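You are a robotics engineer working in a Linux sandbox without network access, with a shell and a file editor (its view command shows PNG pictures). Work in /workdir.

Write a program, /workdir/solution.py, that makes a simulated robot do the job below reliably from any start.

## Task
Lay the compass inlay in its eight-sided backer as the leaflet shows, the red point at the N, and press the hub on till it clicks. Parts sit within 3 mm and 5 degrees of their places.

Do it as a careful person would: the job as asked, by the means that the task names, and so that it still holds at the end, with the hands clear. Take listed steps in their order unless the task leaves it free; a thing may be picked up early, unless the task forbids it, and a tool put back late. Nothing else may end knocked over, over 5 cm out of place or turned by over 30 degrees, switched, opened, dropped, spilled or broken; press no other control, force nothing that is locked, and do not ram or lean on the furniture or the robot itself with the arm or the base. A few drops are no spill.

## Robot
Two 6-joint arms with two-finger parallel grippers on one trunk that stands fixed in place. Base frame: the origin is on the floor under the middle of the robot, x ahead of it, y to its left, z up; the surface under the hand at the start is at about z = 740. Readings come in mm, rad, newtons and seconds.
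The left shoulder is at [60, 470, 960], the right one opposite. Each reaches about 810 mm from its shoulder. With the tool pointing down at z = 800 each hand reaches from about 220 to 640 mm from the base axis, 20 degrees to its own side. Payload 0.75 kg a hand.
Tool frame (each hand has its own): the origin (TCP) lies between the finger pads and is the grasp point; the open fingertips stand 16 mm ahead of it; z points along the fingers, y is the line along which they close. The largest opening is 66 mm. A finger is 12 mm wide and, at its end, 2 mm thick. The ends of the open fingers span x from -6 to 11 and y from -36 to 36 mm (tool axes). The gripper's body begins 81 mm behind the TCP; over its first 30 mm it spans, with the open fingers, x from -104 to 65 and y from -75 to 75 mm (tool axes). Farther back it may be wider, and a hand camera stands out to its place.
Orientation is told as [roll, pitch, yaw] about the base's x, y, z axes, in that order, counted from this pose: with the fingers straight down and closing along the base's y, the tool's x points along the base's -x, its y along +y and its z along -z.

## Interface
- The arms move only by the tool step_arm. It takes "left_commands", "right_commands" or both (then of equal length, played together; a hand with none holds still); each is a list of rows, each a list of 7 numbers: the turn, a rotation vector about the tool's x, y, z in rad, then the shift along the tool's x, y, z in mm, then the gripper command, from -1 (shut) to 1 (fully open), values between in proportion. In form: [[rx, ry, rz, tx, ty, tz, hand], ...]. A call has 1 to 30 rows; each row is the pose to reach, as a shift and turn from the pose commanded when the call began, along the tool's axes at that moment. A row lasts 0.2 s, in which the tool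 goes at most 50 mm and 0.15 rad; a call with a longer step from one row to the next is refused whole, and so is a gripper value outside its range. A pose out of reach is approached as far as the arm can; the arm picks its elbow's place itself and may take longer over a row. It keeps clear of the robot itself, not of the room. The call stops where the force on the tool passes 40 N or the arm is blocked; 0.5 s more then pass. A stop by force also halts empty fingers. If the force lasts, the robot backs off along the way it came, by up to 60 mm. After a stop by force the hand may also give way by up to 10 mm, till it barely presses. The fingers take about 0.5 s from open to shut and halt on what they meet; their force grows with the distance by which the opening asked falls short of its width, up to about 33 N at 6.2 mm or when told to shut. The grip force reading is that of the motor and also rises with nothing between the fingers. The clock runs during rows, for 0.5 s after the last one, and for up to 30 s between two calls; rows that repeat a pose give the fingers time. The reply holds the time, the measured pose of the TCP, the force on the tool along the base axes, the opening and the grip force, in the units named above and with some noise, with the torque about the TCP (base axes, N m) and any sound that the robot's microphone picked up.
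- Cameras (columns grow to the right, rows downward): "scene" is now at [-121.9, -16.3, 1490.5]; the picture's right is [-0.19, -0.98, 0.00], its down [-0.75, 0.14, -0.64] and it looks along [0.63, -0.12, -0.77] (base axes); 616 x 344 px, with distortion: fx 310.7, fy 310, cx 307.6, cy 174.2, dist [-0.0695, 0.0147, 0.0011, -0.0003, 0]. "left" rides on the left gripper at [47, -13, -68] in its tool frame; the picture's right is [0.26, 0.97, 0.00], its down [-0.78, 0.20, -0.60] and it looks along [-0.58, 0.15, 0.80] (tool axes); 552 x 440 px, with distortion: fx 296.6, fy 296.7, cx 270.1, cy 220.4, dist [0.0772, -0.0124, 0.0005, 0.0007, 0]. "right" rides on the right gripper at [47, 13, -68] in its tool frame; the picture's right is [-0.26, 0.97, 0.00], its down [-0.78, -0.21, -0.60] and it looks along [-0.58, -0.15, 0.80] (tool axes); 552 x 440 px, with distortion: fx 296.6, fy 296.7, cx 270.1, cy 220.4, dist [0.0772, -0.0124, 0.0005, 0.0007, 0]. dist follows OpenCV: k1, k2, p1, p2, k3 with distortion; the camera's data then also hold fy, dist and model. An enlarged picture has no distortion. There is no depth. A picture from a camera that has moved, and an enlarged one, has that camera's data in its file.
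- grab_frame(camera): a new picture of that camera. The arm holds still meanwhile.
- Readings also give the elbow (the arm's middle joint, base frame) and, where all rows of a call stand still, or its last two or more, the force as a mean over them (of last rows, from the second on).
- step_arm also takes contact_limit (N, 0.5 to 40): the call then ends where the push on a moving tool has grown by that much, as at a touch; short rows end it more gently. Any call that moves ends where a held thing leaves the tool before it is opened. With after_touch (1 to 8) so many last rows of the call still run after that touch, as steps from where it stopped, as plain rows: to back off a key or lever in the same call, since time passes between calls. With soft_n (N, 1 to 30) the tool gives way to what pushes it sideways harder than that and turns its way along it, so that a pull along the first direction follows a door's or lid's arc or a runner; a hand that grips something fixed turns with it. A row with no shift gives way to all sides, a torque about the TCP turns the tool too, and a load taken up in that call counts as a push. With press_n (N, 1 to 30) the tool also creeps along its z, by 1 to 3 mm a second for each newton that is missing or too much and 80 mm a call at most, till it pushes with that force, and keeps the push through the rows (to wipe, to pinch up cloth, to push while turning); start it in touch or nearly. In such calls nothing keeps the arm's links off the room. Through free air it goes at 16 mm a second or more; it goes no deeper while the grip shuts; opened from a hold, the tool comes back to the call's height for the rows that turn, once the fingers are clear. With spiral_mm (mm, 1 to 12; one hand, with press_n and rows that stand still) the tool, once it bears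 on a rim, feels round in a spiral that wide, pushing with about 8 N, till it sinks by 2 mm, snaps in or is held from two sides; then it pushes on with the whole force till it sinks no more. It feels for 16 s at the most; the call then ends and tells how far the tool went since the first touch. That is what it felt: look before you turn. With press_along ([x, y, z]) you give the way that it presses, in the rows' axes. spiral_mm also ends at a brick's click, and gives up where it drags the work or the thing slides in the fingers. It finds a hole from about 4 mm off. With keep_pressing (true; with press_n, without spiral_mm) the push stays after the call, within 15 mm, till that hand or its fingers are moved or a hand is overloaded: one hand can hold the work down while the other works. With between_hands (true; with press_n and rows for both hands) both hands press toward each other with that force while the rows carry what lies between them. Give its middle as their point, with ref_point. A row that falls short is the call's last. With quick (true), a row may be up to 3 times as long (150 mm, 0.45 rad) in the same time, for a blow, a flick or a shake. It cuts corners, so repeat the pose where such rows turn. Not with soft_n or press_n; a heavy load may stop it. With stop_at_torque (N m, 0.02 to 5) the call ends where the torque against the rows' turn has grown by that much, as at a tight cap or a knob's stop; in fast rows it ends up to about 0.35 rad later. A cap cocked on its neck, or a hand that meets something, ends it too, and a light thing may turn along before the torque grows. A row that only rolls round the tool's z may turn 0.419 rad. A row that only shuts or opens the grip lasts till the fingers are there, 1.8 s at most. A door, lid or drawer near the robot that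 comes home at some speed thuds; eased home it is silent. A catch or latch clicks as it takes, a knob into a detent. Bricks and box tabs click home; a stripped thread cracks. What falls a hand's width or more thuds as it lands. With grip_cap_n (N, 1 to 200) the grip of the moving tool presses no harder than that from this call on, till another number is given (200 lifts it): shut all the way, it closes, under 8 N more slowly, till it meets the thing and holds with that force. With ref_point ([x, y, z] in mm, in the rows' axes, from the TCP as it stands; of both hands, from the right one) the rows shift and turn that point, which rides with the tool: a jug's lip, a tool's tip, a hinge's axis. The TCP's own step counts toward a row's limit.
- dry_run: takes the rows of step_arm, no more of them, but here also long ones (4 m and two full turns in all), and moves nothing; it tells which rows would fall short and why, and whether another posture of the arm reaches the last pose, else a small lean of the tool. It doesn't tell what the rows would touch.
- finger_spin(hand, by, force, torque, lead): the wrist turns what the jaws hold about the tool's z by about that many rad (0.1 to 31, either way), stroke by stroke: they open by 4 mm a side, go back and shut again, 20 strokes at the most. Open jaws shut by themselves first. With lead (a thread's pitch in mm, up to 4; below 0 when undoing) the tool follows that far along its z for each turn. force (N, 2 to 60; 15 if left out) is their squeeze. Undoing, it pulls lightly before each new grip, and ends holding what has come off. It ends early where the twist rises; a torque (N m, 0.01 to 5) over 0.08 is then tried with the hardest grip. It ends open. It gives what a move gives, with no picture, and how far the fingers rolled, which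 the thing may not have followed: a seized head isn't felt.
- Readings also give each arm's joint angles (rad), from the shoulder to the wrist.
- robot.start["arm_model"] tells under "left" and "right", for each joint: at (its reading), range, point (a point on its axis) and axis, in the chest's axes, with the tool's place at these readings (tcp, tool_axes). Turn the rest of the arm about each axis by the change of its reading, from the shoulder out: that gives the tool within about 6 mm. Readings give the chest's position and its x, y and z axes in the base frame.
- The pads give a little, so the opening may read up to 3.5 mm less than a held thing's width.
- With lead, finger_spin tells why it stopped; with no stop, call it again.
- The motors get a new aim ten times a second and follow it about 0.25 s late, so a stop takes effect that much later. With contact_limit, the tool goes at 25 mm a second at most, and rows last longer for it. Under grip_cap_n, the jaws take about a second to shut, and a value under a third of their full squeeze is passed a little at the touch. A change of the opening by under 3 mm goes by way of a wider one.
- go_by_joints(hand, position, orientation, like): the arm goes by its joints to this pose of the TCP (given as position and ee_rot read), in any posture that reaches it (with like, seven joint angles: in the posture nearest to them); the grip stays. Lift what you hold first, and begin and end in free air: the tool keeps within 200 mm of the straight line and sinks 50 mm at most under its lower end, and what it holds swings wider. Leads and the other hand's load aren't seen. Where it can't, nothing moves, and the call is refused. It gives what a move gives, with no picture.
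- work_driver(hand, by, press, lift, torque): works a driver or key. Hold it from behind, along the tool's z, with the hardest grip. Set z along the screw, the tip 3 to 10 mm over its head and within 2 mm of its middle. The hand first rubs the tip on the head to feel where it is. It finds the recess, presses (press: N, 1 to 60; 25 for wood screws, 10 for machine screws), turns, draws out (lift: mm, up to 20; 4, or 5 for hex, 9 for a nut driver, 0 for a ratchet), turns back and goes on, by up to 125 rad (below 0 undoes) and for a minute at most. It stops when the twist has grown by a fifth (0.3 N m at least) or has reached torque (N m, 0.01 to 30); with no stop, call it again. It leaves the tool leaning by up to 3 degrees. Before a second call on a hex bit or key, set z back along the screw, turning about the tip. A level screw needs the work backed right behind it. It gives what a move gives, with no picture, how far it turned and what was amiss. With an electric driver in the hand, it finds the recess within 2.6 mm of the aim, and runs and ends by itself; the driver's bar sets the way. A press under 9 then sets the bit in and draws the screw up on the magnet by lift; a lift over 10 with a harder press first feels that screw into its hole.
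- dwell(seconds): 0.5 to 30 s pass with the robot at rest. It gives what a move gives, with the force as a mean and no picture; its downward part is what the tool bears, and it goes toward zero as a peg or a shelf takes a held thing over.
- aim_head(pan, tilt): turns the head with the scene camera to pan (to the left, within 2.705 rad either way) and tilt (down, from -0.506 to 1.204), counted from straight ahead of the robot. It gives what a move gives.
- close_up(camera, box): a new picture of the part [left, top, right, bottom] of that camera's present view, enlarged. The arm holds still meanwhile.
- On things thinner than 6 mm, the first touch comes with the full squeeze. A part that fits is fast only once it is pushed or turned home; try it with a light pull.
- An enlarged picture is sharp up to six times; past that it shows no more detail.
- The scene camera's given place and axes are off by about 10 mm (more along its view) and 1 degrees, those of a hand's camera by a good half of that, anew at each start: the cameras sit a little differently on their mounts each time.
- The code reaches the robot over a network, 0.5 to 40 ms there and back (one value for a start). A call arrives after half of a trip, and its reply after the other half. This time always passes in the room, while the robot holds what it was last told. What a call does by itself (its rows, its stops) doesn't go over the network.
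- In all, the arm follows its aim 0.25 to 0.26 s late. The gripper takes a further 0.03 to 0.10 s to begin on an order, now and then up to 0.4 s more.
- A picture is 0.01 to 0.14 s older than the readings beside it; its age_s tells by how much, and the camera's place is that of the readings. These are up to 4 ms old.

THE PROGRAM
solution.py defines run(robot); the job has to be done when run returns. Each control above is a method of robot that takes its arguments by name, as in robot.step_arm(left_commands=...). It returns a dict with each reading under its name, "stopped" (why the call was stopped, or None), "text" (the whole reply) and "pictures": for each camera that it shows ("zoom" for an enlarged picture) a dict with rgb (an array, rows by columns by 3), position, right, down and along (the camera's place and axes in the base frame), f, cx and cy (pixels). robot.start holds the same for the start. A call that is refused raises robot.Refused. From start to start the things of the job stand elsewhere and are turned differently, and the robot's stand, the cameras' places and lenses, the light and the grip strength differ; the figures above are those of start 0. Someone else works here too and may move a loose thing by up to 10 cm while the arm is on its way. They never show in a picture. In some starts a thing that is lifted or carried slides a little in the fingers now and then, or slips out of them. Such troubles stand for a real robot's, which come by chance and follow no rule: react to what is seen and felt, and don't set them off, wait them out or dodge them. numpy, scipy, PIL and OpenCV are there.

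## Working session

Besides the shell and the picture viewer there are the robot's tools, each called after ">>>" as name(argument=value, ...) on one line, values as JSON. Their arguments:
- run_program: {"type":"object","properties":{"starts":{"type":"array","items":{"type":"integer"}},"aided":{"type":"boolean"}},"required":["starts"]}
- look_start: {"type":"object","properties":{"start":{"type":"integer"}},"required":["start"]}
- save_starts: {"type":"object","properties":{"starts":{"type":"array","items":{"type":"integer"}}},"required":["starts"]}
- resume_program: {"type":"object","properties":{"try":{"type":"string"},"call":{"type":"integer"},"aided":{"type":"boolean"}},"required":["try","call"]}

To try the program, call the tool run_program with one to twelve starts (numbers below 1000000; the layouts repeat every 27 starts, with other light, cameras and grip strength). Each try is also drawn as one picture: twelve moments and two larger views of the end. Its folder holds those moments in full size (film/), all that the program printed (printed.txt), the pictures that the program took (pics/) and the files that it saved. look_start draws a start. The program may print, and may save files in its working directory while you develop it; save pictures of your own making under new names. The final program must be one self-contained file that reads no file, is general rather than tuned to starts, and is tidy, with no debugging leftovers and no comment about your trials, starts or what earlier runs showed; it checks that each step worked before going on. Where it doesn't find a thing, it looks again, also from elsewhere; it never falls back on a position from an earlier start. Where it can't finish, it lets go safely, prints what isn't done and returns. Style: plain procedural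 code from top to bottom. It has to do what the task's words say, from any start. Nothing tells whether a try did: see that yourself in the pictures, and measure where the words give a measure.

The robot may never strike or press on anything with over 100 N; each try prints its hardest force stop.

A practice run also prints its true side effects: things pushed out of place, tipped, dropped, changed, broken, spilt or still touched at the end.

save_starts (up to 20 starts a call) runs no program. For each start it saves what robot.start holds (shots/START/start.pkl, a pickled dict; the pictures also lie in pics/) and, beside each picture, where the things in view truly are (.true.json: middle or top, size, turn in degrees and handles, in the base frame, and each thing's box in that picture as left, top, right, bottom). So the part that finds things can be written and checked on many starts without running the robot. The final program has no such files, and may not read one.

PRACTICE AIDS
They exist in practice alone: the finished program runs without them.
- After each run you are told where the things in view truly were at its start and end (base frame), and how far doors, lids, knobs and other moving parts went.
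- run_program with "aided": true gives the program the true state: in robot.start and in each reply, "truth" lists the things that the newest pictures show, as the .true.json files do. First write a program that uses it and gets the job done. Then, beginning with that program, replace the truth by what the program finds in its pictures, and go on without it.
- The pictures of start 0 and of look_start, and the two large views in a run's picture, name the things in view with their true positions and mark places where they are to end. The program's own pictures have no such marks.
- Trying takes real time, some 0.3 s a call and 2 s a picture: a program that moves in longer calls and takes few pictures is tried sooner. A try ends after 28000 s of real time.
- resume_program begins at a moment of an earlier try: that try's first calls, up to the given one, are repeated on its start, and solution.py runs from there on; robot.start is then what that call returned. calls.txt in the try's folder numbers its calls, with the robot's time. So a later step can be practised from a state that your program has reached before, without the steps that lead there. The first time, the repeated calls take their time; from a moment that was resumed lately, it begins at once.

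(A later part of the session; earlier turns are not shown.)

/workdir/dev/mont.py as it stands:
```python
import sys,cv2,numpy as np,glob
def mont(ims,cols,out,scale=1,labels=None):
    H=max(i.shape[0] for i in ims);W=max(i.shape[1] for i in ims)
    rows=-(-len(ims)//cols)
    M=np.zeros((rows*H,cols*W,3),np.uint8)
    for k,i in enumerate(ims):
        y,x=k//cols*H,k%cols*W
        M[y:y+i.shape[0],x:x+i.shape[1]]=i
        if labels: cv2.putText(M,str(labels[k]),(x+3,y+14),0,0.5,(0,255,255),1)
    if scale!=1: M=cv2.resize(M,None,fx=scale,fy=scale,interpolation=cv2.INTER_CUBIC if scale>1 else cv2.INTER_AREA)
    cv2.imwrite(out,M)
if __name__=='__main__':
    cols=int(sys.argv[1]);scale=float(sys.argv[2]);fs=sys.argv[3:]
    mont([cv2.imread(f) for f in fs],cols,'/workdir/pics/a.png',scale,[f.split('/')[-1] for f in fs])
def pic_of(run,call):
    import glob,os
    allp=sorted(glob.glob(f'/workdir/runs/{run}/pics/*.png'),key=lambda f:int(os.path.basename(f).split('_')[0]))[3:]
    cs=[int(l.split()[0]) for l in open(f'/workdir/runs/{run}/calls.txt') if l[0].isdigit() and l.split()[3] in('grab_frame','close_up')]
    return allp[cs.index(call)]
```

View /workdir/pics/a.png

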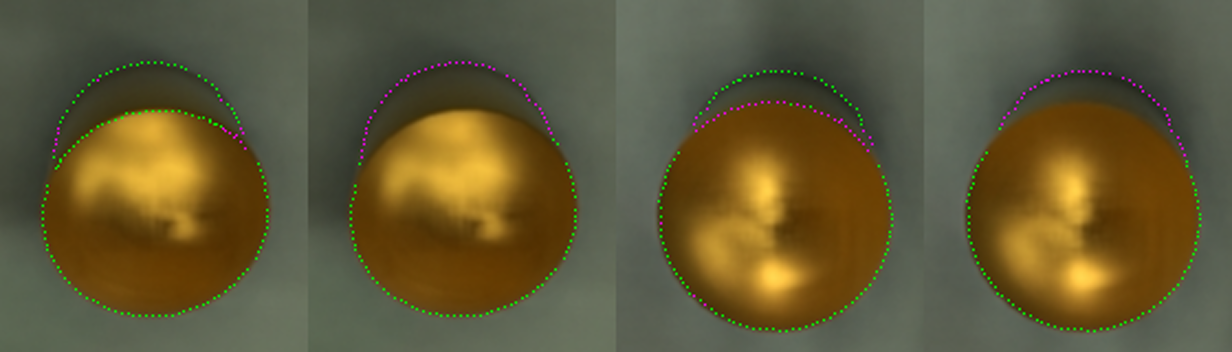

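```bash
cd /workdir; wc -l src/*.py; cat src/a_geometry.py
```

```text
  239 src/a_geometry.py
  200 src/b_vision.py
  208 src/c_arm.py
  221 src/d_survey.py
  132 src/e_hand.py
  159 src/f_world.py
  213 src/g_handling.py
  280 src/h_job.py
 1652 total
"""Lay the compass inlay in its backer and press the hub on.

Lengths are in mm and angles in rad. A pose is a 4 x 4 matrix. The map frame is the base
frame as the head camera sees it; each arm learns where it truly is in that frame from the
pictures of its hand camera.
"""
import functools
import itertools

import cv2
import numpy as np
from numpy.linalg import inv, norm
from scipy.spatial.transform import Rotation

# ---------------------------------------------------------------- the kit
TABLE = 740.0
FLOOR, PLATE = 12.0, 17.0           # the pockets' floor and the plate's top, over the table
HEIGHT = 21.6                       # of the points and the border pieces
CHANNEL, RIM = (117.5, 150.5), 158.0
HUB_RADIUS, HUB_SIDE, HUB_TOP = 18.7, 28.0, 33.0
# Half outlines as (along, across): of pockets from the backer's middle, of pieces from their own.
POCKETS = ([(23.0, 6.9), (47.0, 16.95), (113.5, 1.9)], [(22.85, 6.05), (41.95, 13.45), (90.5, 1.9)])
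LONG = [(-45.75, 5.85), (-20.3, 16.5), (45.75, 1.5)]
SHORT = [(-34.1, 5.0), (-13.9, 13.0), (34.1, 1.6)]
BORDER = [(-15.9, 48.35), (15.9, 61.4)]
# Each piece's x points away from the backer's middle: half outline, colours left and right.
PIECES = {"north": (LONG, "white", "red"), "long": (LONG, "white", "dark"), "short": (SHORT, "white", "dark"),
          "brown": (BORDER, "dark", "dark"), "orange": (BORDER, "orange", "orange")}
# The leaflet's order: kind, eighths of a turn from the N, distance from the middle.
PLACES = ([("north", 0, 67.25)] + [("long", k, 67.25) for k in (2, 4, 6)] + [("short", k, 56.0) for k in (1, 3, 5, 7)]
          + [("brown", k, 134.0) for k in (0, 2, 4, 6)] + [("orange", k, 134.0) for k in (1, 3, 5, 7)] + [("hub", 0, 0.0)])
BORDERS = ("brown", "orange")
GREEN = np.float32([115, 135, 115])  # the table
# Each colour as it looks on a face that is turned up, and on one that is turned to the side.
COLOURS = {"floor": ((220, 180, 125), (110, 85, 50)), "red floor": ((195, 70, 60), (195, 70, 60)),
           "plate": ((190, 145, 80), (75, 50, 20)), "pin": ((130, 85, 15), (130, 85, 15)),
           "white": ((238, 218, 185), (140, 125, 98)), "dark": ((80, 60, 52), (35, 24, 18)),
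           "red": ((200, 62, 42), (105, 28, 18)), "orange": ((185, 100, 45), (100, 50, 20)),
           "brass": ((205, 150, 45), (80, 65, 20)), "finger": ((28, 28, 24), (28, 28, 24))}

# ---------------------------------------------------------------- the robot
SIDES = {"left": 1, "right": -1}
SHOULDER = np.array([60.0, 470.0, 960.0])
UPPER_ARM, FOREARM, HAND = np.array([59.55, 0.0, 300.0]), 300.0, 199.7
JOINT_RANGE = np.array([(-3.0, 3.0), (-1.75, 1.18), (0.5, 3.0), (-2.9, 2.9), (0.3, 2.14), (-2.95, 2.95)])
FINGERTIP = np.array([4.6, 0.0, 16.4])   # midway between the fingers' ends, in the tool frame
DOWN = np.diag([-1.0, 1.0, -1.0, 1.0])   # the tool pointing straight down
# How far each link may sit off its drawing; the first one also takes up the map's offset.
LINK_ERRORS = np.array([(0.015, 0.015, 0.025, 15, 15, 5)] + [(0.015, 0.015, 0.015, 3, 3, 3)] * 3
                       + [(0.035, 0.035, 0.035, 7, 7, 4)] + [(0.015, 0.015, 0.015, 3, 3, 3)] + [(0.02, 0.02, 0.04, 2, 2, 2)])
PARKED = np.array([270.0, 600.0, 1050.0])
STAND, STAND_TOP = 180.0, 84.0           # the robot keeps off its stand: so far ahead, and so high over the table
CLEAR = 52.0                             # a hand and its load travel this high over the table
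FITS = 0.65                              # a thing is found where a picture shows this share of its edges
RANDOM = np.random.default_rng(0)


# ---------------------------------------------------------------- poses
def pose(turn=(0, 0, 0), shift=(0, 0, 0)):
    """The pose with this rotation vector and this origin."""
    result = np.eye(4)
    result[:3, :3], result[:3, 3] = cv2.Rodrigues(np.array(turn, float))[0], shift
    return result


def shifted(x, y, z):
    return np.array([[1, 0, 0, x], [0, 1, 0, y], [0, 0, 1, z], [0, 0, 0, 1]], float)


def level(x, y, z, yaw):
    return pose((0, 0, yaw), (x, y, z))


def twist(matrix):
    """A pose as six numbers: rotation vector and origin."""
    return np.r_[Rotation.from_matrix(matrix[:3, :3]).as_rotvec(), matrix[:3, 3]]


def untwist(numbers):
    return pose(numbers[:3], numbers[3:])


def carry(matrix, points):
    return np.asarray(points, float) @ matrix[:3, :3].T + matrix[:3, 3]


def yaw_of(matrix):
    return np.arctan2(matrix[1, 0] - matrix[0, 1], matrix[0, 0] + matrix[1, 1])


def tilt_of(matrix):
    return np.arccos(np.clip(matrix[2, 2], -1, 1))


def wrap(angle):
    return (angle + np.pi) % (2 * np.pi) - np.pi


def unit(vector):
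    return vector / (norm(vector, axis=-1, keepdims=True) + 1e-9)


# ---------------------------------------------------------------- shapes
def raised(outline, z):
    return np.c_[outline, np.full(len(outline), z)]


def mirrored(half):
    """The whole outline, anticlockwise."""
    return np.array([(x, -y) for x, y in half] + half[::-1])


def polygon(apothem, corners=8):
    angles = (np.arange(corners) + 0.5) * 2 * np.pi / corners
    return np.c_[np.cos(angles), np.sin(angles)] * apothem / np.cos(np.pi / corners)


def band(low, high, colour):
    """The faces between two rings of corners."""
    return [([np.array([low[i - 1], low[i], high[i], high[i - 1]])], colour) for i in range(len(low))]


def walls(outline, bottom, top, colour):
    return band(raised(outline, bottom), raised(outline, top), colour)


def backer_faces():
    """In the order in which they cover each other."""
    star = np.vstack([carry(level(0, 0, 0, k * np.pi / 4), raised(mirrored(POCKETS[k % 2]), 0))[:, :2] for k in range(8)])
    plate, inner, outer, pin = polygon(CHANNEL[0]), polygon(CHANNEL[1])[::-1], polygon(RIM), polygon(5, 16)
    return (walls(outer, 0, FLOOR, "floor")
            + [([raised(outer, FLOOR)], "floor"), ([raised(star[:6], FLOOR)], "red floor")]
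            + walls(star[::-1], FLOOR, PLATE, "plate") + walls(plate, FLOOR, PLATE, "plate")
            + walls(inner, FLOOR, PLATE, "dark") + walls(outer, FLOOR, PLATE, "dark")
            + [([raised(plate, PLATE), raised(star[::-1], PLATE)], "plate"),
               ([raised(outer, PLATE), raised(inner, PLATE)], "dark")]
            + walls(pin, FLOOR, 20, "pin") + [([raised(pin, 20)], "pin")])


def piece_faces(kind, bottom):
    if kind == "hub":
        ring = polygon(HUB_RADIUS, 20)
        return (walls(ring, bottom, HUB_SIDE, "brass") + [([raised(ring[::-1], bottom)], "brass")]
                + band(raised(ring, HUB_SIDE), raised(ring / 20, HUB_TOP), "brass") + [([raised(ring / 20, HUB_TOP)], "brass")])
    half, left, right = PIECES[kind]
    outlines = [(mirrored(half), left)]
    if left != right:
        side = np.array([(half[0][0], 0), (half[-1][0], 0)] + half[::-1])
        outlines = [(side, left), (side[::-1] * (1, -1), right)]
    faces = []
    for outline, colour in outlines:
        faces += [face for face in walls(outline, bottom, HEIGHT, colour) if face[0][0][:, 1].any()]
        faces += [([raised(outline, HEIGHT)], colour), ([raised(outline[::-1], bottom)], colour)]
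    return faces


def finger_rings(width, *lengths):
    """For each finger, its four corners at each of these distances behind its end."""
    end = np.array([(-0.5, -0.1, 16.4), (9.8, -0.1, 16.4), (9.5, 1.6, 16.4), (-0.5, 1.6, 16.4)])
    slope = np.array([(-11.4, 3.1, -31.4), (9.4, 3.1, -31.4), (5.9, 14.4, -31.4), (-11.4, 14.4, -31.4)]) / 31.4
    rings = np.array([end + slope * length for length in lengths]) + (0, width / 2, 0)
    return rings, rings[:, ::-1] * (1, -1, 1)


@functools.lru_cache(maxsize=64)
def shape(kind, detail=0):
    """Faces and edges of a thing. detail: how deep a piece is sunk, or how far the fingers are open."""
    if kind == "fingers":
        faces = [face for rings in finger_rings(detail, 60, 0) for face in band(*rings, "finger")]
    else:
        faces = backer_faces() if kind == "backer" else piece_faces(kind, detail)
    loops = [(index, loop) for index, (face, _) in enumerate(faces) for loop in face]
    return {"faces": faces, "colours": np.array([COLOURS[colour] for _, colour in faces], np.float32),
            "normals": unit(np.array([np.cross(face[0], np.roll(face[0], -1, 0)).sum(0) for face, _ in faces])),
            "anchors": np.array([face[0][0] for face, _ in faces]),
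            "starts": np.vstack([loop for _, loop in loops]), "ends": np.vstack([np.roll(loop, -1, 0) for _, loop in loops]),
            "owners": np.concatenate([[index] * len(loop) for index, loop in loops])}


@functools.lru_cache(maxsize=None)
def edge_points(kind):
    """Points close together along all edges of a piece."""
    form = shape(kind)
    return np.vstack([np.linspace(start, end, 2 + int(norm(end - start) / 3)) for start, end in zip(form["starts"], form["ends"])])


@functools.lru_cache(maxsize=None)
def stances(kind):
    """The poses in which a piece can lie on a floor, upright first: along x, and otherwise so that it tips towards +y."""
    if kind in BORDERS:
        axes = [((1, 0, 0), (0, 0, 1)), ((0, 0, -1), (1, 0, 0)), ((0, 0, -1), (-1, 0, 0))]
    else:
        flank = (0, 1) if kind == "hub" else (0.23, 0.97)
        axes = [((0, 1, 0), (0, 0, 1)), ((0, 0, -1), (-flank[0], flank[1], 0)), ((0, 0, -1), (-flank[0], -flank[1], 0)), ((0, -1, 0), (0, 0, -1))]
    middle, result = ({"north": -8, "long": -8, "short": -3}.get(kind, 0), 0, HEIGHT / 2), []
    for across, up in unit(np.array(axes, float)):
        turn = pose(Rotation.from_matrix([np.cross(across, up), across, up]).as_rotvec())
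        result.append(shifted(*-carry(turn, middle)[:2], -carry(turn, edge_points(kind))[:, 2].min()) @ turn)
    return result


def stance_of(piece):
    """The number of the stance that is nearest to how the piece lies."""
    return int(np.argmax([stance[2, :3] @ piece["pose"][2, :3] for stance in stances(piece["kind"])]))


def base_of(piece):
    """The frame, level if the piece lies flat, in which it has its stance."""
    return piece["pose"] @ inv(stances(piece["kind"])[stance_of(piece)])


def flattened(piece):
    """The piece's pose, laid flat on the table."""
    base = base_of(piece)
    return level(*base[:2, 3], TABLE, yaw_of(base)) @ inv(base) @ piece["pose"]


def lies_flat(thing):
    return thing["kind"] == "backer" or abs(flattened(thing) - thing["pose"]).max() < 0.01


def new_thing(kind, where, detail=0):
    """place: its index in PLACES once it is seated. doubt: by how much its pose may be off. hidden: from the head camera."""
    return {"kind": kind, "pose": where, "detail": detail, "place": None, "doubt": 1.0, "hidden": False}


def shape_of(thing):
    return shape(thing["kind"], thing["detail"])


def corners_of(thing):
    return carry(thing["pose"], shape_of(thing)["starts"])


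def move_things(things, motion):
    for thing in things:
        thing["pose"] = motion @ thing["pose"]
```

```bash
cd /workdir; cat src/b_vision.py; cat dev/t_hub.py
```

```text
# ---------------------------------------------------------------- seeing
def new_view(picture):
    """A picture without distortion, with its lens and its camera's pose."""
    image, blind = picture["rgb"].astype(np.float32), np.zeros(picture["rgb"].shape[:2], np.uint8)
    lens = np.array([[picture["f"], 0, picture["cx"]], [0, picture.get("fy", picture["f"]), picture["cy"]], [0, 0, 1]])
    if np.any(picture.get("dist", 0)):
        maps = cv2.initUndistortRectifyMap(lens, np.array(picture["dist"], float), None, lens, image.shape[1::-1], cv2.CV_32FC1)
        image = cv2.remap(image, *maps, cv2.INTER_CUBIC, borderMode=cv2.BORDER_REPLICATE)
        blind = cv2.dilate(cv2.remap(blind, *maps, cv2.INTER_NEAREST, borderValue=1), np.ones((5, 5)))
    axes = np.c_[picture["right"], picture["down"], picture["along"]]
    return {"image": cv2.GaussianBlur(image, (0, 0), 0.6), "lens": lens, "blind": blind > 0,
            "camera": pose(Rotation.from_matrix(axes).as_rotvec(), picture["position"])}


def pixels(lens, points):
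    """Where points, given in the camera's frame, show in its picture."""
    return points[..., :2] / np.maximum(points[..., 2:], 1e-3) * lens.diagonal()[:2] + lens[:2, 2]


def project(view, points):
    return pixels(view["lens"], carry(inv(view["camera"]), points))


def in_view(view, thing):
    seen = carry(inv(view["camera"]), corners_of(thing))
    at = pixels(view["lens"], seen[seen[:, 2] > 3])
    return len(at) > 0 and (at.max(0) > 0).all() and (at.min(0) < view["blind"].shape[::-1]).all()


def look_up(image, where, method=cv2.INTER_LINEAR):
    return cv2.remap(image, where.astype(np.float32), None, method, borderMode=cv2.BORDER_REPLICATE)


def fill(image, loops, value):
    cv2.fillPoly(image, [np.round(np.clip(loop, -1e5, 1e5) * 16).astype(np.int32) for loop in loops], value, shift=4)


def far_to_near(things, eye):
    """The order in which things cover each other."""
    middles = np.array([corners_of(thing).mean(0) for thing in things]).reshape(-1, 3)
    depths = norm(middles - eye, axis=1) - 2 * middles[:, 2]
    if things and things[0]["kind"] == "backer":
        outward = (middles - middles[0])[:, :2]
        depths[0] = 1e4
        depths[(norm(outward, axis=1) > RIM) & ((outward * (eye - middles)[:, :2]).sum(1) < 0)] += 1e5
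    return np.argsort(-depths)


def colours_of(thing, eye):
    """Each face's colour. Of a "plain" thing only the outline counts, as of the mirroring hub when it is tilted or near."""
    form, mirrors = shape_of(thing), thing["kind"] == "hub" and (thing["pose"][2, 2] < 0.97 or norm(eye - thing["pose"][:3, 3]) < 400)
    upward = 0.8 if thing.get("plain", mirrors) else np.clip(np.round(2 * form["normals"] @ thing["pose"][2, :3]) / 2, 0, 1)[:, None]
    return np.float32(upward * form["colours"][:, 0] + (1 - upward) * form["colours"][:, 1])


def paint(view, things):
    """What the view should show: a face's number for each pixel, the faces' colours, each thing's first number."""
    labels, back = np.zeros(view["blind"].shape, np.int32), inv(view["camera"])
    firsts = np.cumsum([1] + [len(shape_of(thing)["faces"]) for thing in things])
    for index in far_to_near(things, view["camera"][:3, 3]):
        form, seen = shape_of(things[index]), back @ things[index]["pose"]
        if in_view(view, things[index]):
            for face in np.flatnonzero(((inv(seen)[:3, 3] - form["anchors"]) * form["normals"]).sum(1) > 0):
                loops = [np.maximum(carry(seen, loop), (-1e5, -1e5, 3)) for loop in form["faces"][face][0]]
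                fill(labels, [pixels(view["lens"], loop) for loop in loops], int(firsts[index] + face))
    return labels, np.vstack([GREEN] + [colours_of(thing, view["camera"][:3, 3]) for thing in things]), firsts


def edge_samples(view, things, chosen, gap=4.0):
    """Points on the visible edges of the chosen things, above their "lowest", with each edge's normal and step in colour."""
    labels, colours, firsts = paint(view, things)
    size, parts = np.array(labels.shape[::-1]), []
    for index, thing in enumerate(things):
        if not any(thing is other for other in chosen):
            continue
        form, seen = shape_of(thing), inv(view["camera"]) @ thing["pose"]
        starts, ends = carry(seen, form["starts"]), carry(seen, form["ends"])
        ahead = np.minimum(starts[:, 2], ends[:, 2]) > 3
        spans = pixels(view["lens"], ends) - pixels(view["lens"], starts)
        counts = (np.minimum(norm(spans, axis=1), 900) / gap + np.arange(len(spans)) * 0.618 % 1).astype(int) * ahead
        edge = np.repeat(np.arange(len(spans)), counts)
        share = (np.arange(len(edge)) - (np.cumsum(counts) - counts)[edge] + 0.5) / counts[edge]
        local = form["starts"][edge] + share[:, None] * (form["ends"] - form["starts"])[edge]
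        parts.append((np.full(len(edge), index), firsts[index] + form["owners"][edge], local,
                      carry(thing["pose"], local), unit(spans[edge, ::-1] * (-1, 1))))
    owner, face, local, point, normal = map(np.concatenate, zip(*parts))
    at = project(view, point)
    probes = np.clip(np.round(at + np.reshape([-3, -1.6, 0, 1.6, 3], (5, 1, 1)) * normal), 0, size - 1).astype(int)
    found = labels[probes[..., 1], probes[..., 0]]
    deep, inside, _, outside, beyond = colours[found]
    keep = (((at > 6) & (at < size - 7)).all(1) & (found[1] == face) & (deep == inside).all(1) & (outside == beyond).all(1)
            & (norm(outside - inside, axis=1) > 25) & ~view["blind"][probes[2, :, 1], probes[2, :, 0]])
    keep &= local[:, 2] > np.array([thing.get("lowest", -1) for thing in things])[owner]
    samples = {"owner": owner, "local": local, "point": point, "at": at, "normal": normal, "step": outside - inside}
    return {name: values[keep] for name, values in samples.items()}, colours[labels]


def find_edges(view, samples, reach):
    """How far from each sample, along its normal, the picture has such a step in colour, and whether it has one."""
    steps = np.arange(-reach - 1, reach + 1.01, 0.5)
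    profile = look_up(view["image"], samples["at"][:, None] + steps[:, None] * samples["normal"][:, None], cv2.INTER_CUBIC)
    slope, steps = np.einsum("nsc,nc->ns", profile[:, 2:] - profile[:, :-2], unit(samples["step"])), steps[1:-1]
    best, rows = np.argmax((slope * np.exp(-0.5 * (steps / reach) ** 2))[:, 1:-1], 1) + 1, np.arange(len(slope))
    for _ in range(2):
        climb = (slope[rows, best + 1] > slope[rows, best]) * 1 - (slope[rows, best - 1] > slope[rows, best])
        best = np.clip(best + climb, 1, len(steps) - 2)
    before, peak, after = slope[rows, best - 1], slope[rows, best], slope[rows, best + 1]
    real = (peak >= before) & (peak >= after) & (peak > np.maximum(3, 0.06 * norm(samples["step"], axis=1)))
    return steps[best] + real * 0.25 * (before - after) / np.minimum(before - 2 * peak + after, -1e-6), real


def agreement(view, things, chosen, tolerance=2.0):
    """The share of the chosen things' edge samples that the picture bears out, and their number."""
    samples, _ = edge_samples(view, things, chosen, 3)
    if len(samples["at"]) == 0:
        return 0.0, 0
    offsets, real = find_edges(view, samples, tolerance + 1)
    return np.mean(real & (abs(offsets) < tolerance)), len(offsets)


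def new_group(members, frame, spread):
    """Things that move as one, about a frame, by about so much in each of the six ways (or with this covariance)."""
    spread = np.asarray(spread, float)
    return {"members": members, "frame": frame.copy(), "moved": np.zeros(6),
            "covariance": np.diag(spread ** 2 + 1e-12) if spread.ndim == 1 else spread}


def motion_of(group, moved):
    return group["frame"] @ untwist(moved) @ inv(group["frame"])


def search(view, things, group, tries=1500):
    """Move a group to where its edges suit the picture best, by a random search from coarse to fine."""
    samples, expected = edge_samples(view, things, group["members"])
    if len(samples["at"]) < 8:
        return
    picked = RANDOM.permutation(len(samples["at"]))[:200]
    at, normal = samples["at"][picked], samples["normal"][picked]
    points, seen = carry(inv(group["frame"]), samples["point"][picked]), inv(view["camera"]) @ group["frame"]
    root = np.linalg.cholesky(group["covariance"])
    guesses = RANDOM.normal(size=(2 * tries, 6)) * RANDOM.uniform(0.2, 1.5, (2 * tries, 1))
    for width, scatter in ((12, 0.25), (9, 0.18), (7, 0.12), (5, 0.08), (4, 0.05), (3, 0.03), (2.5, 0.0)):
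        image, model = (cv2.GaussianBlur(source, (0, 0), width / 2.5) for source in (view["image"], expected))
        step = (look_up(model, at[None] + width * normal) - look_up(model, at[None] - width * normal))[0]
        moves = guesses @ root.T
        turns = seen[:3, :3] @ Rotation.from_rotvec(moves[:, :3]).as_matrix()
        where = pixels(view["lens"], points @ turns.transpose(0, 2, 1) + carry(seen, moves[:, 3:])[:, None])
        found = look_up(image, where + width * normal) - look_up(image, where - width * normal)
        match = 2 * (found * step).sum(2) / ((found ** 2).sum(2) + (step ** 2).sum(1) + 400)
        hidden = look_up(view["blind"].astype(np.uint8), where, cv2.INTER_NEAREST) > 0
        score = np.where(hidden, 0.1, match).mean(1) - 0.002 * (guesses ** 2).sum(1)
        best = guesses[np.argsort(-score)[:40]]
        parents = best[(RANDOM.random(tries) ** 2 * len(best)).astype(int)]
        blend = (best[RANDOM.integers(len(best), size=tries)] - parents) * RANDOM.normal(0, 0.3, (tries, 1))
        guesses = np.vstack([best, parents + blend + RANDOM.normal(size=(tries, 6)) * RANDOM.uniform(0, scatter, (tries, 1))])
    group["moved"] = root @ best[0]
    move_things(group["members"], motion_of(group, group["moved"]))


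def refine(view, things, groups, reaches=(6, 4, 3, 2)):
    """Move groups, each inside those before it, till their edges lie on the picture's. Gives the fit's covariance."""
    prior = np.zeros((6 * len(groups),) * 2)
    for k, group in enumerate(groups):
        prior[6 * k:6 * k + 6, 6 * k:6 * k + 6] = inv(group["covariance"])
    belongs = np.array([[any(thing is member for member in group["members"]) for thing in things] for group in groups])
    chosen, weights = [thing for thing, used in zip(things, belongs.any(0)) if used], prior

    def motions(index):
        return itertools.accumulate([np.eye(4)] + [motion_of(group, group["moved"]) if belongs[k, index] else np.eye(4)
                                                   for k, group in enumerate(groups)], np.matmul)

    bases = [inv(list(motions(index))[-1]) @ thing["pose"] for index, thing in enumerate(things)]
    for reach in reaches:
        samples, _ = edge_samples(view, things, chosen)
        if len(samples["at"]) < 8:
            break
        offsets, real = find_edges(view, samples, reach)
        owner, normal = samples["owner"], samples["normal"]
        goal = (samples["at"] * normal).sum(1) + offsets
        for softness in (0.6, 0.35, 0.25, 0.25):
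            poses = np.array([thing["pose"] for thing in things])[owner]
            points = np.einsum("nij,nj->ni", poses[:, :3, :3], samples["local"]) + poses[:, :3, 3]
            seen = carry(inv(view["camera"]), points)
            miss = (pixels(view["lens"], seen) * normal).sum(1) - goal
            across = normal * view["lens"].diagonal()[:2] / seen[:, 2:]
            slope = np.c_[across, -(across * seen[:, :2]).sum(1) / seen[:, 2]] @ view["camera"][:3, :3].T
            jacobian = np.hstack([np.c_[np.cross(points - group["frame"][:3, 3] - group["frame"][:3, :3] @ group["moved"][3:], slope)
                                        @ group["frame"][:3, :3], slope @ group["frame"][:3, :3]] * belongs[k, owner][:, None]
                                  for k, group in enumerate(groups)])
            trust = real / (1 + (miss / (softness * reach + 0.3)) ** 2) ** 2
            weights = jacobian.T @ (jacobian * trust[:, None]) + prior
            moved = np.concatenate([group["moved"] for group in groups])
            moved -= np.linalg.solve(weights, jacobian.T @ (trust * miss) + prior @ moved)
            for group, numbers in zip(groups, moved.reshape(-1, 6)):
                group["moved"] = numbers
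            for index in np.flatnonzero(belongs.any(0)):
                things[index]["pose"] = list(motions(index))[-1] @ bases[index]
    return inv(weights)


from t_seated import *
out=[]
for f in sorted(glob.glob('runs/03[278]_start*/log.txt')):
    run=f.split('/')[1];L=open(f).read().split('\n');seen=0
    for i,l in enumerate(L):
        m=re.match(r'\[\d+\] pick . hub \[(.*?)\]',l)
        if m and seen<2:
            seen+=1;c=next(int(x.split(']')[0][1:]) for x in L[i:] if 'look' in x)
            v=new_view(pic(run,c));xy=np.array(m[1].split(),float)[:2];r=[]
            hub=new_thing('hub',shifted(*xy,TABLE));hub['plain']=True
            im=v['image'];sat=cv2.blur(np.float32((im[...,0]>2.2*im[...,2])&(im[...,0]>50)),(61,61));sat[230:]=0;sat[:,:200]=0;sat[:,380:]=0
            at=np.unravel_index(sat.argmax(),sat.shape)[::-1];hub['pose']=shifted(*ground(v,at,TABLE+24)[:2],TABLE)
            g=new_group([hub],hub['pose'],(0.03,0.03,0,4,4,6));search(v,[hub],g);refine(v,[hub],[g]);P=hub['pose']
            for plain in(False,True):
                h=dict(hub,plain=plain,pose=P);refine(v,[h],[new_group([h],P,(0.01,0.01,0,1,1,2))],(4,3,2,2));r+=[agreement(v,[h],[h])[0]]
            out.append(r)
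            if min(r)<0.8: print(run,c,np.array(r))
print(len(out),np.min(out,0),np.mean(out,0))
run='038_start67';n,w=pickle.load(open(f'runs/{run}/ck/17.pkl','rb'));views=views_at(run,661)
view,rough=(even_colours(mosaic(views,s)) for s in(1.,2.));view['camera']=rough['camera']=w['head']@view['camera'];A=assembly_of(w)
find_backer(view,rough,A);print(A[0]['pose'][:3,3],np.degrees(yaw_of(A[0]['pose'])),agreement(view,A,A),agreement(view,A,A[:1]))
print(still_there(view,A,A),A[0]['pose'][:3,3],np.degrees(yaw_of(A[0]['pose'])),agreement(view,A,A),agreement(view,A,A[:1]))
im=np.clip(view['image'],0,255).astype(np.uint8)[:,:,::-1].copy();sm,_=edge_samples(view,A,A[:1]);off,ok=find_edges(view,sm,3)
for x,o in zip(sm['at'],ok&(abs(off)<2)): cv2.circle(im,tuple(np.round(x).astype(int)),1,(0,255,0) if o else (255,0,255),-1)
cv2.imwrite('pics/a.png',im[40:500,480:1000])
```

```bash
cd /workdir; cat src/e_hand.py; grep -n "lowest\|plain" src/*.py; cat dev/t_seated.py | head -30
```

```text
# ---------------------------------------------------------------- the hand cameras
def true_mount(picture, tool, width):
    """Where the camera truly sits on the tool, from how the fingers show in its picture."""
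    fits = []
    for _ in range(4):
        view, fingers = new_view(picture), [dict(new_thing("fingers", np.eye(4), width), lowest=-10)]
        view["camera"] = inv(tool) @ view["camera"]
        group = new_group(fingers, view["camera"], (0.007, 0.007, 0.007, 4, 4, 8))
        search(view, fingers, group)
        refine(view, fingers, [group], (5, 4, 3, 2, 2))
        hand_to_camera(view, group)
        fits.append((agreement(view, fingers, fingers, 1.5)[0], view["camera"]))
    return max(fits, key=lambda fit: fit[0])[1]


def finger_shadow(lens, size, mount, width):
    """Where the fingers hide the picture."""
    mask = np.zeros(size, np.uint8)
    for rings in finger_rings(width, 62, 0):
        fill(mask, [cv2.convexHull(np.float32(pixels(lens, carry(inv(mount), rings.reshape(-1, 3)))))[:, 0]], 1)
    return cv2.dilate(mask, np.ones((9, 9))) > 0


def new_arm(world, side):
    robot = world["robot"]
    arm = {"world": world, "robot": robot, "side": side, "opening": 66.0, "heard": "", "held": None, "grip": None, "parked": False,
           "errors": np.zeros((7, 6)), "covariance": np.diag(LINK_ERRORS.ravel() ** 2), "sightings": [], "offset": np.eye(4)}
    take_readings(arm, robot.start)
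    arm["aim"], arm["mount"] = arm["joints"], None
    return arm


def assembly_of(world):
    return [thing for thing in world["things"] if thing["kind"] == "backer" or thing["place"] is not None]


def loose_in(world):
    return [thing for thing in world["things"] if thing["kind"] != "backer" and thing["place"] is None]


def group_of(members, doubt, flat=False):
    """A piece, or the backer with what sits in it, whose pose may be off by about so much."""
    first = members[0]
    turn, tipping = doubt / (150 if first["kind"] == "backer" else 40), not (flat or lies_flat(first))
    return new_group(members, shifted(*corners_of(first).mean(0)), (turn * tipping, turn * tipping, turn, doubt, doubt, doubt * tipping))


def fit_again(view, things, members, doubt, flat=False):
    """Seek things that aren't where they were thought to be. They stay as they were if they aren't found."""
    before = [thing["pose"] for thing in members]
    for _ in range(2):
        group = group_of(members, doubt, flat)
        search(view, things, group)
        refine(view, things, [group])
        if agreement(view, things, members)[0] > FITS:
            return True
        for thing, old in zip(members, before):
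            thing["pose"] = old
    return False


def fit_held(view, arm, things):
    """Measure how the held piece sits in the fingers: it may have slid along the pads, or tipped between them."""
    tool, spin, fits = view["camera"] @ inv(arm["mount"]), arm["held"]["kind"] != "hub", []
    # The hub's side mirrors what is round it, and in the hand's shadow a piece's side may be as bright as its top.
    piece = dict(arm["held"], pose=tool @ arm["grip"], lowest=-1 if spin else HUB_SIDE - 1, plain=spin)
    spreads = ((0.005, 0.007, 0.007 * spin, 4, 0.4, 0.5), (0.008, 0.04, 0.015 * spin, 6, 0.5, 2), (0.015, 0.2, 0.04 * spin, 8, 0.8, 4),
               (0.02, 0.5, 0.08 * spin, 14, 1, 8), (0.25, 0.1, 0.25 * spin, 3, 3, 3))
    usual = max(agreement(view, things + [piece], [piece])[1], 60)
    for rank, slide in [(0, slide) for slide in (0, 3, -3, 6, -6, 9, -9)] + [(rank, None) for rank in range(len(spreads))]:
        piece["pose"] = tool @ shifted(slide or 0, 0, 0) @ arm["grip"]
        group = new_group([piece], tool @ shifted(*FINGERTIP), spreads[rank])
        if slide is None:
            search(view, things + [piece], group)
        refine(view, things + [piece], [group])
        share, count = agreement(view, things + [piece], [piece], 1.0)
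        fits.append((share * min(1, count / usual) - 0.04 * rank, piece["pose"]))
        if slide is None and max(fit[0] for fit in fits) > 0.88:
            break
    score, found = max(fits, key=lambda fit: fit[0])
    note("held", [fit[0] for fit in fits])
    if score > FITS - 0.15:
        arm["grip"] = inv(tool) @ found
    arm["held"]["pose"] = tool @ arm["grip"]
    return score > FITS - 0.15


def look(world, arm):
    """Take a picture with the hand camera, and correct by it the arm, what it holds and the things in view."""
    view = new_view(world["robot"].grab_frame(camera=arm["side"])["pictures"][arm["side"]])
    arm["offset"] = np.eye(4)
    expected, slopes = error_slopes(arm, arm["joints"])
    view["camera"] = expected @ arm["mount"]
    view["blind"] |= finger_shadow(view["lens"], view["blind"].shape, arm["mount"], arm["width"])
    things = [thing for thing in world["things"] if thing is not arm["held"]]
    if arm["held"]:
        view["holds"] = fit_held(view, arm, things)
        view["clear"], view["blind"] = view["blind"], view["blind"] | shown(view, [arm["held"]], 5)
    prior = 2 * slopes @ arm["covariance"] @ slopes.T + np.diag([0.005] * 3 + [0.8] * 3) ** 2
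    whole = new_group(things, shifted(*expected[:3, 3]), prior)
    groups = [group_of(members, members[0]["doubt"]) for members in [[thing] for thing in loose_in(world) if thing is not arm["held"]] + [assembly_of(world)]]
    search(view, things, whole)
    groups = [group for group in groups if in_view(view, group["members"][0])]
    spread = refine(view, things, [whole] + groups, (8, 6, 4, 3, 2, 2))[:6, :6]
    hand_to_camera(view, whole)
    view["found"], good = [], 0
    for members in (group["members"] for group in groups):
        share, count = agreement(view, things, members)
        if count > 25 and (share > FITS or fit_again(view, things, members, 8)):
            view["found"].append(members[0])
            members[0]["doubt"], good = 1.0, good + count * (share > FITS)
        elif count > 80:
            world["stale"] = True
    if good > 100:
        add_sighting(arm, expected, view["camera"] @ inv(arm["mount"]), prior, spread)
    arm["offset"] = view["camera"] @ inv(arm["mount"]) @ inv(tool_of(arm))
    return view


def add_sighting(arm, expected, found, prior, spread):
    """Keep what a picture told of the tool's pose beyond what was expected of it."""
    information = inv(spread) - inv(prior)
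    evidence = inv(spread) @ np.r_[twist(found @ inv(expected))[:3], (found - expected)[:3, 3]]
    blur = inv(np.eye(6) + information @ np.diag([0.003] * 3 + [0.5] * 3) ** 2)
    arm["sightings"].append((arm["joints"], expected, blur @ information, blur @ evidence))
    learn_errors(arm)


def sees(view, thing):
    return any(thing is other for other in view["found"])


src/b_vision.py:50:    """Each face's colour. Of a "plain" thing only the outline counts, as of the mirroring hub when it is tilted or near."""
src/b_vision.py:52:    upward = 0.8 if thing.get("plain", mirrors) else np.clip(np.round(2 * form["normals"] @ thing["pose"][2, :3]) / 2, 0, 1)[:, None]
src/b_vision.py:70:    """Points on the visible edges of the chosen things, above their "lowest", with each edge's normal and step in colour."""
src/b_vision.py:93:    keep &= local[:, 2] > np.array([thing.get("lowest", -1) for thing in things])[owner]
src/c_arm.py:133:def lowest_point(arm, tool):
src/c_arm.py:134:    """The height of the lowest part of the hand and of what it holds."""
src/c_arm.py:143:    return shifted(0, 0, max(0, TABLE + height - lowest_point(arm, tool))) @ tool
src/c_arm.py:148:    if lowest_point(arm, tool_of(arm)) < TABLE + height - 6:
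src/c_arm.py:156:    shares, heights = np.linspace(0, 1, rows + 1)[1:], [lowest_point(arm, end) for end in ends]
src/c_arm.py:159:    return [shifted(0, 0, np.interp(share, (0, 1), heights) - lowest_point(arm, tool)) @ tool for share, tool in zip(shares, tools)]
src/c_arm.py:203:    if lowest_point(arm, tool_of(arm)) < TABLE + 200:
src/d_survey.py:71:    """Shift and turn things about a point, to where they explain most of what is odd in the view: (gain, motion)."""
src/e_hand.py:6:        view, fingers = new_view(picture), [dict(new_thing("fingers", np.eye(4), width), lowest=-10)]
src/e_hand.py:66:    piece = dict(arm["held"], pose=tool @ arm["grip"], lowest=-1 if spin else HUB_SIDE - 1, plain=spin)
src/g_handling.py:167:    lift_clear(arm, max(CLEAR, lowest_point(arm, tool_of(arm)) - TABLE + 20))
import sys,pickle,json,glob,os,re
sys.path.insert(0,'/workdir/dev')
from lib import *
import lib
from mont import pic_of
from PIL import Image
np.set_printoptions(suppress=True,precision=2,linewidth=220)
def pic(run,call):
    f=pic_of(run,call);d=json.load(open(f[:-4]+'.json'));d['rgb']=np.array(Image.open(f).convert('RGB'));return d
def views_at(run,end):
    L={int(l.split()[0]):l.split()[3] for l in open(f'/workdir/runs/{run}/calls.txt') if l[0].isdigit()}
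    k=end
    while L[k]=='close_up':k-=1
    return [new_view(pic(run,c)) for c in range(k,end+1)]
if __name__=='__main__':
  for run in sys.argv[1:]:
    ends=sorted(int(os.path.basename(f)[:4]) for f in glob.glob(f'runs/{run}/dbg/*_s.jpg'))
    n,w=pickle.load(open(f'runs/{run}/ck/17.pkl','rb'))
    for e in [e for e in ends if e>n][:2]:
        views=views_at(run,e)
        view,rough=(even_colours(mosaic(views,s)) for s in(1.,2.))
        view['camera']=rough['camera']=w['head']@view['camera']
        if not still_there(view,assembly_of(w),assembly_of(w)): find_backer(view,rough,assembly_of(w))
        T=w['things'];near=cropped(rough,T[0]['pose'][:3,3],110);base=oddness(near,T).sum()
        T2=sorted(T[1:],key=lambda p:p['place'])
        print(run,e,'ag',np.array([agreement(view,T,[p])[0] for p in T2]))
        print('    gain',np.array([oddness(near,[t for t in T if t is not p]).sum()-base for p in T2]).round().astype(int))
    # pieces absent: use survey before hub / early with the later world
    early=[e for e in ends if e<n]
    for e in early[2:5]:
```

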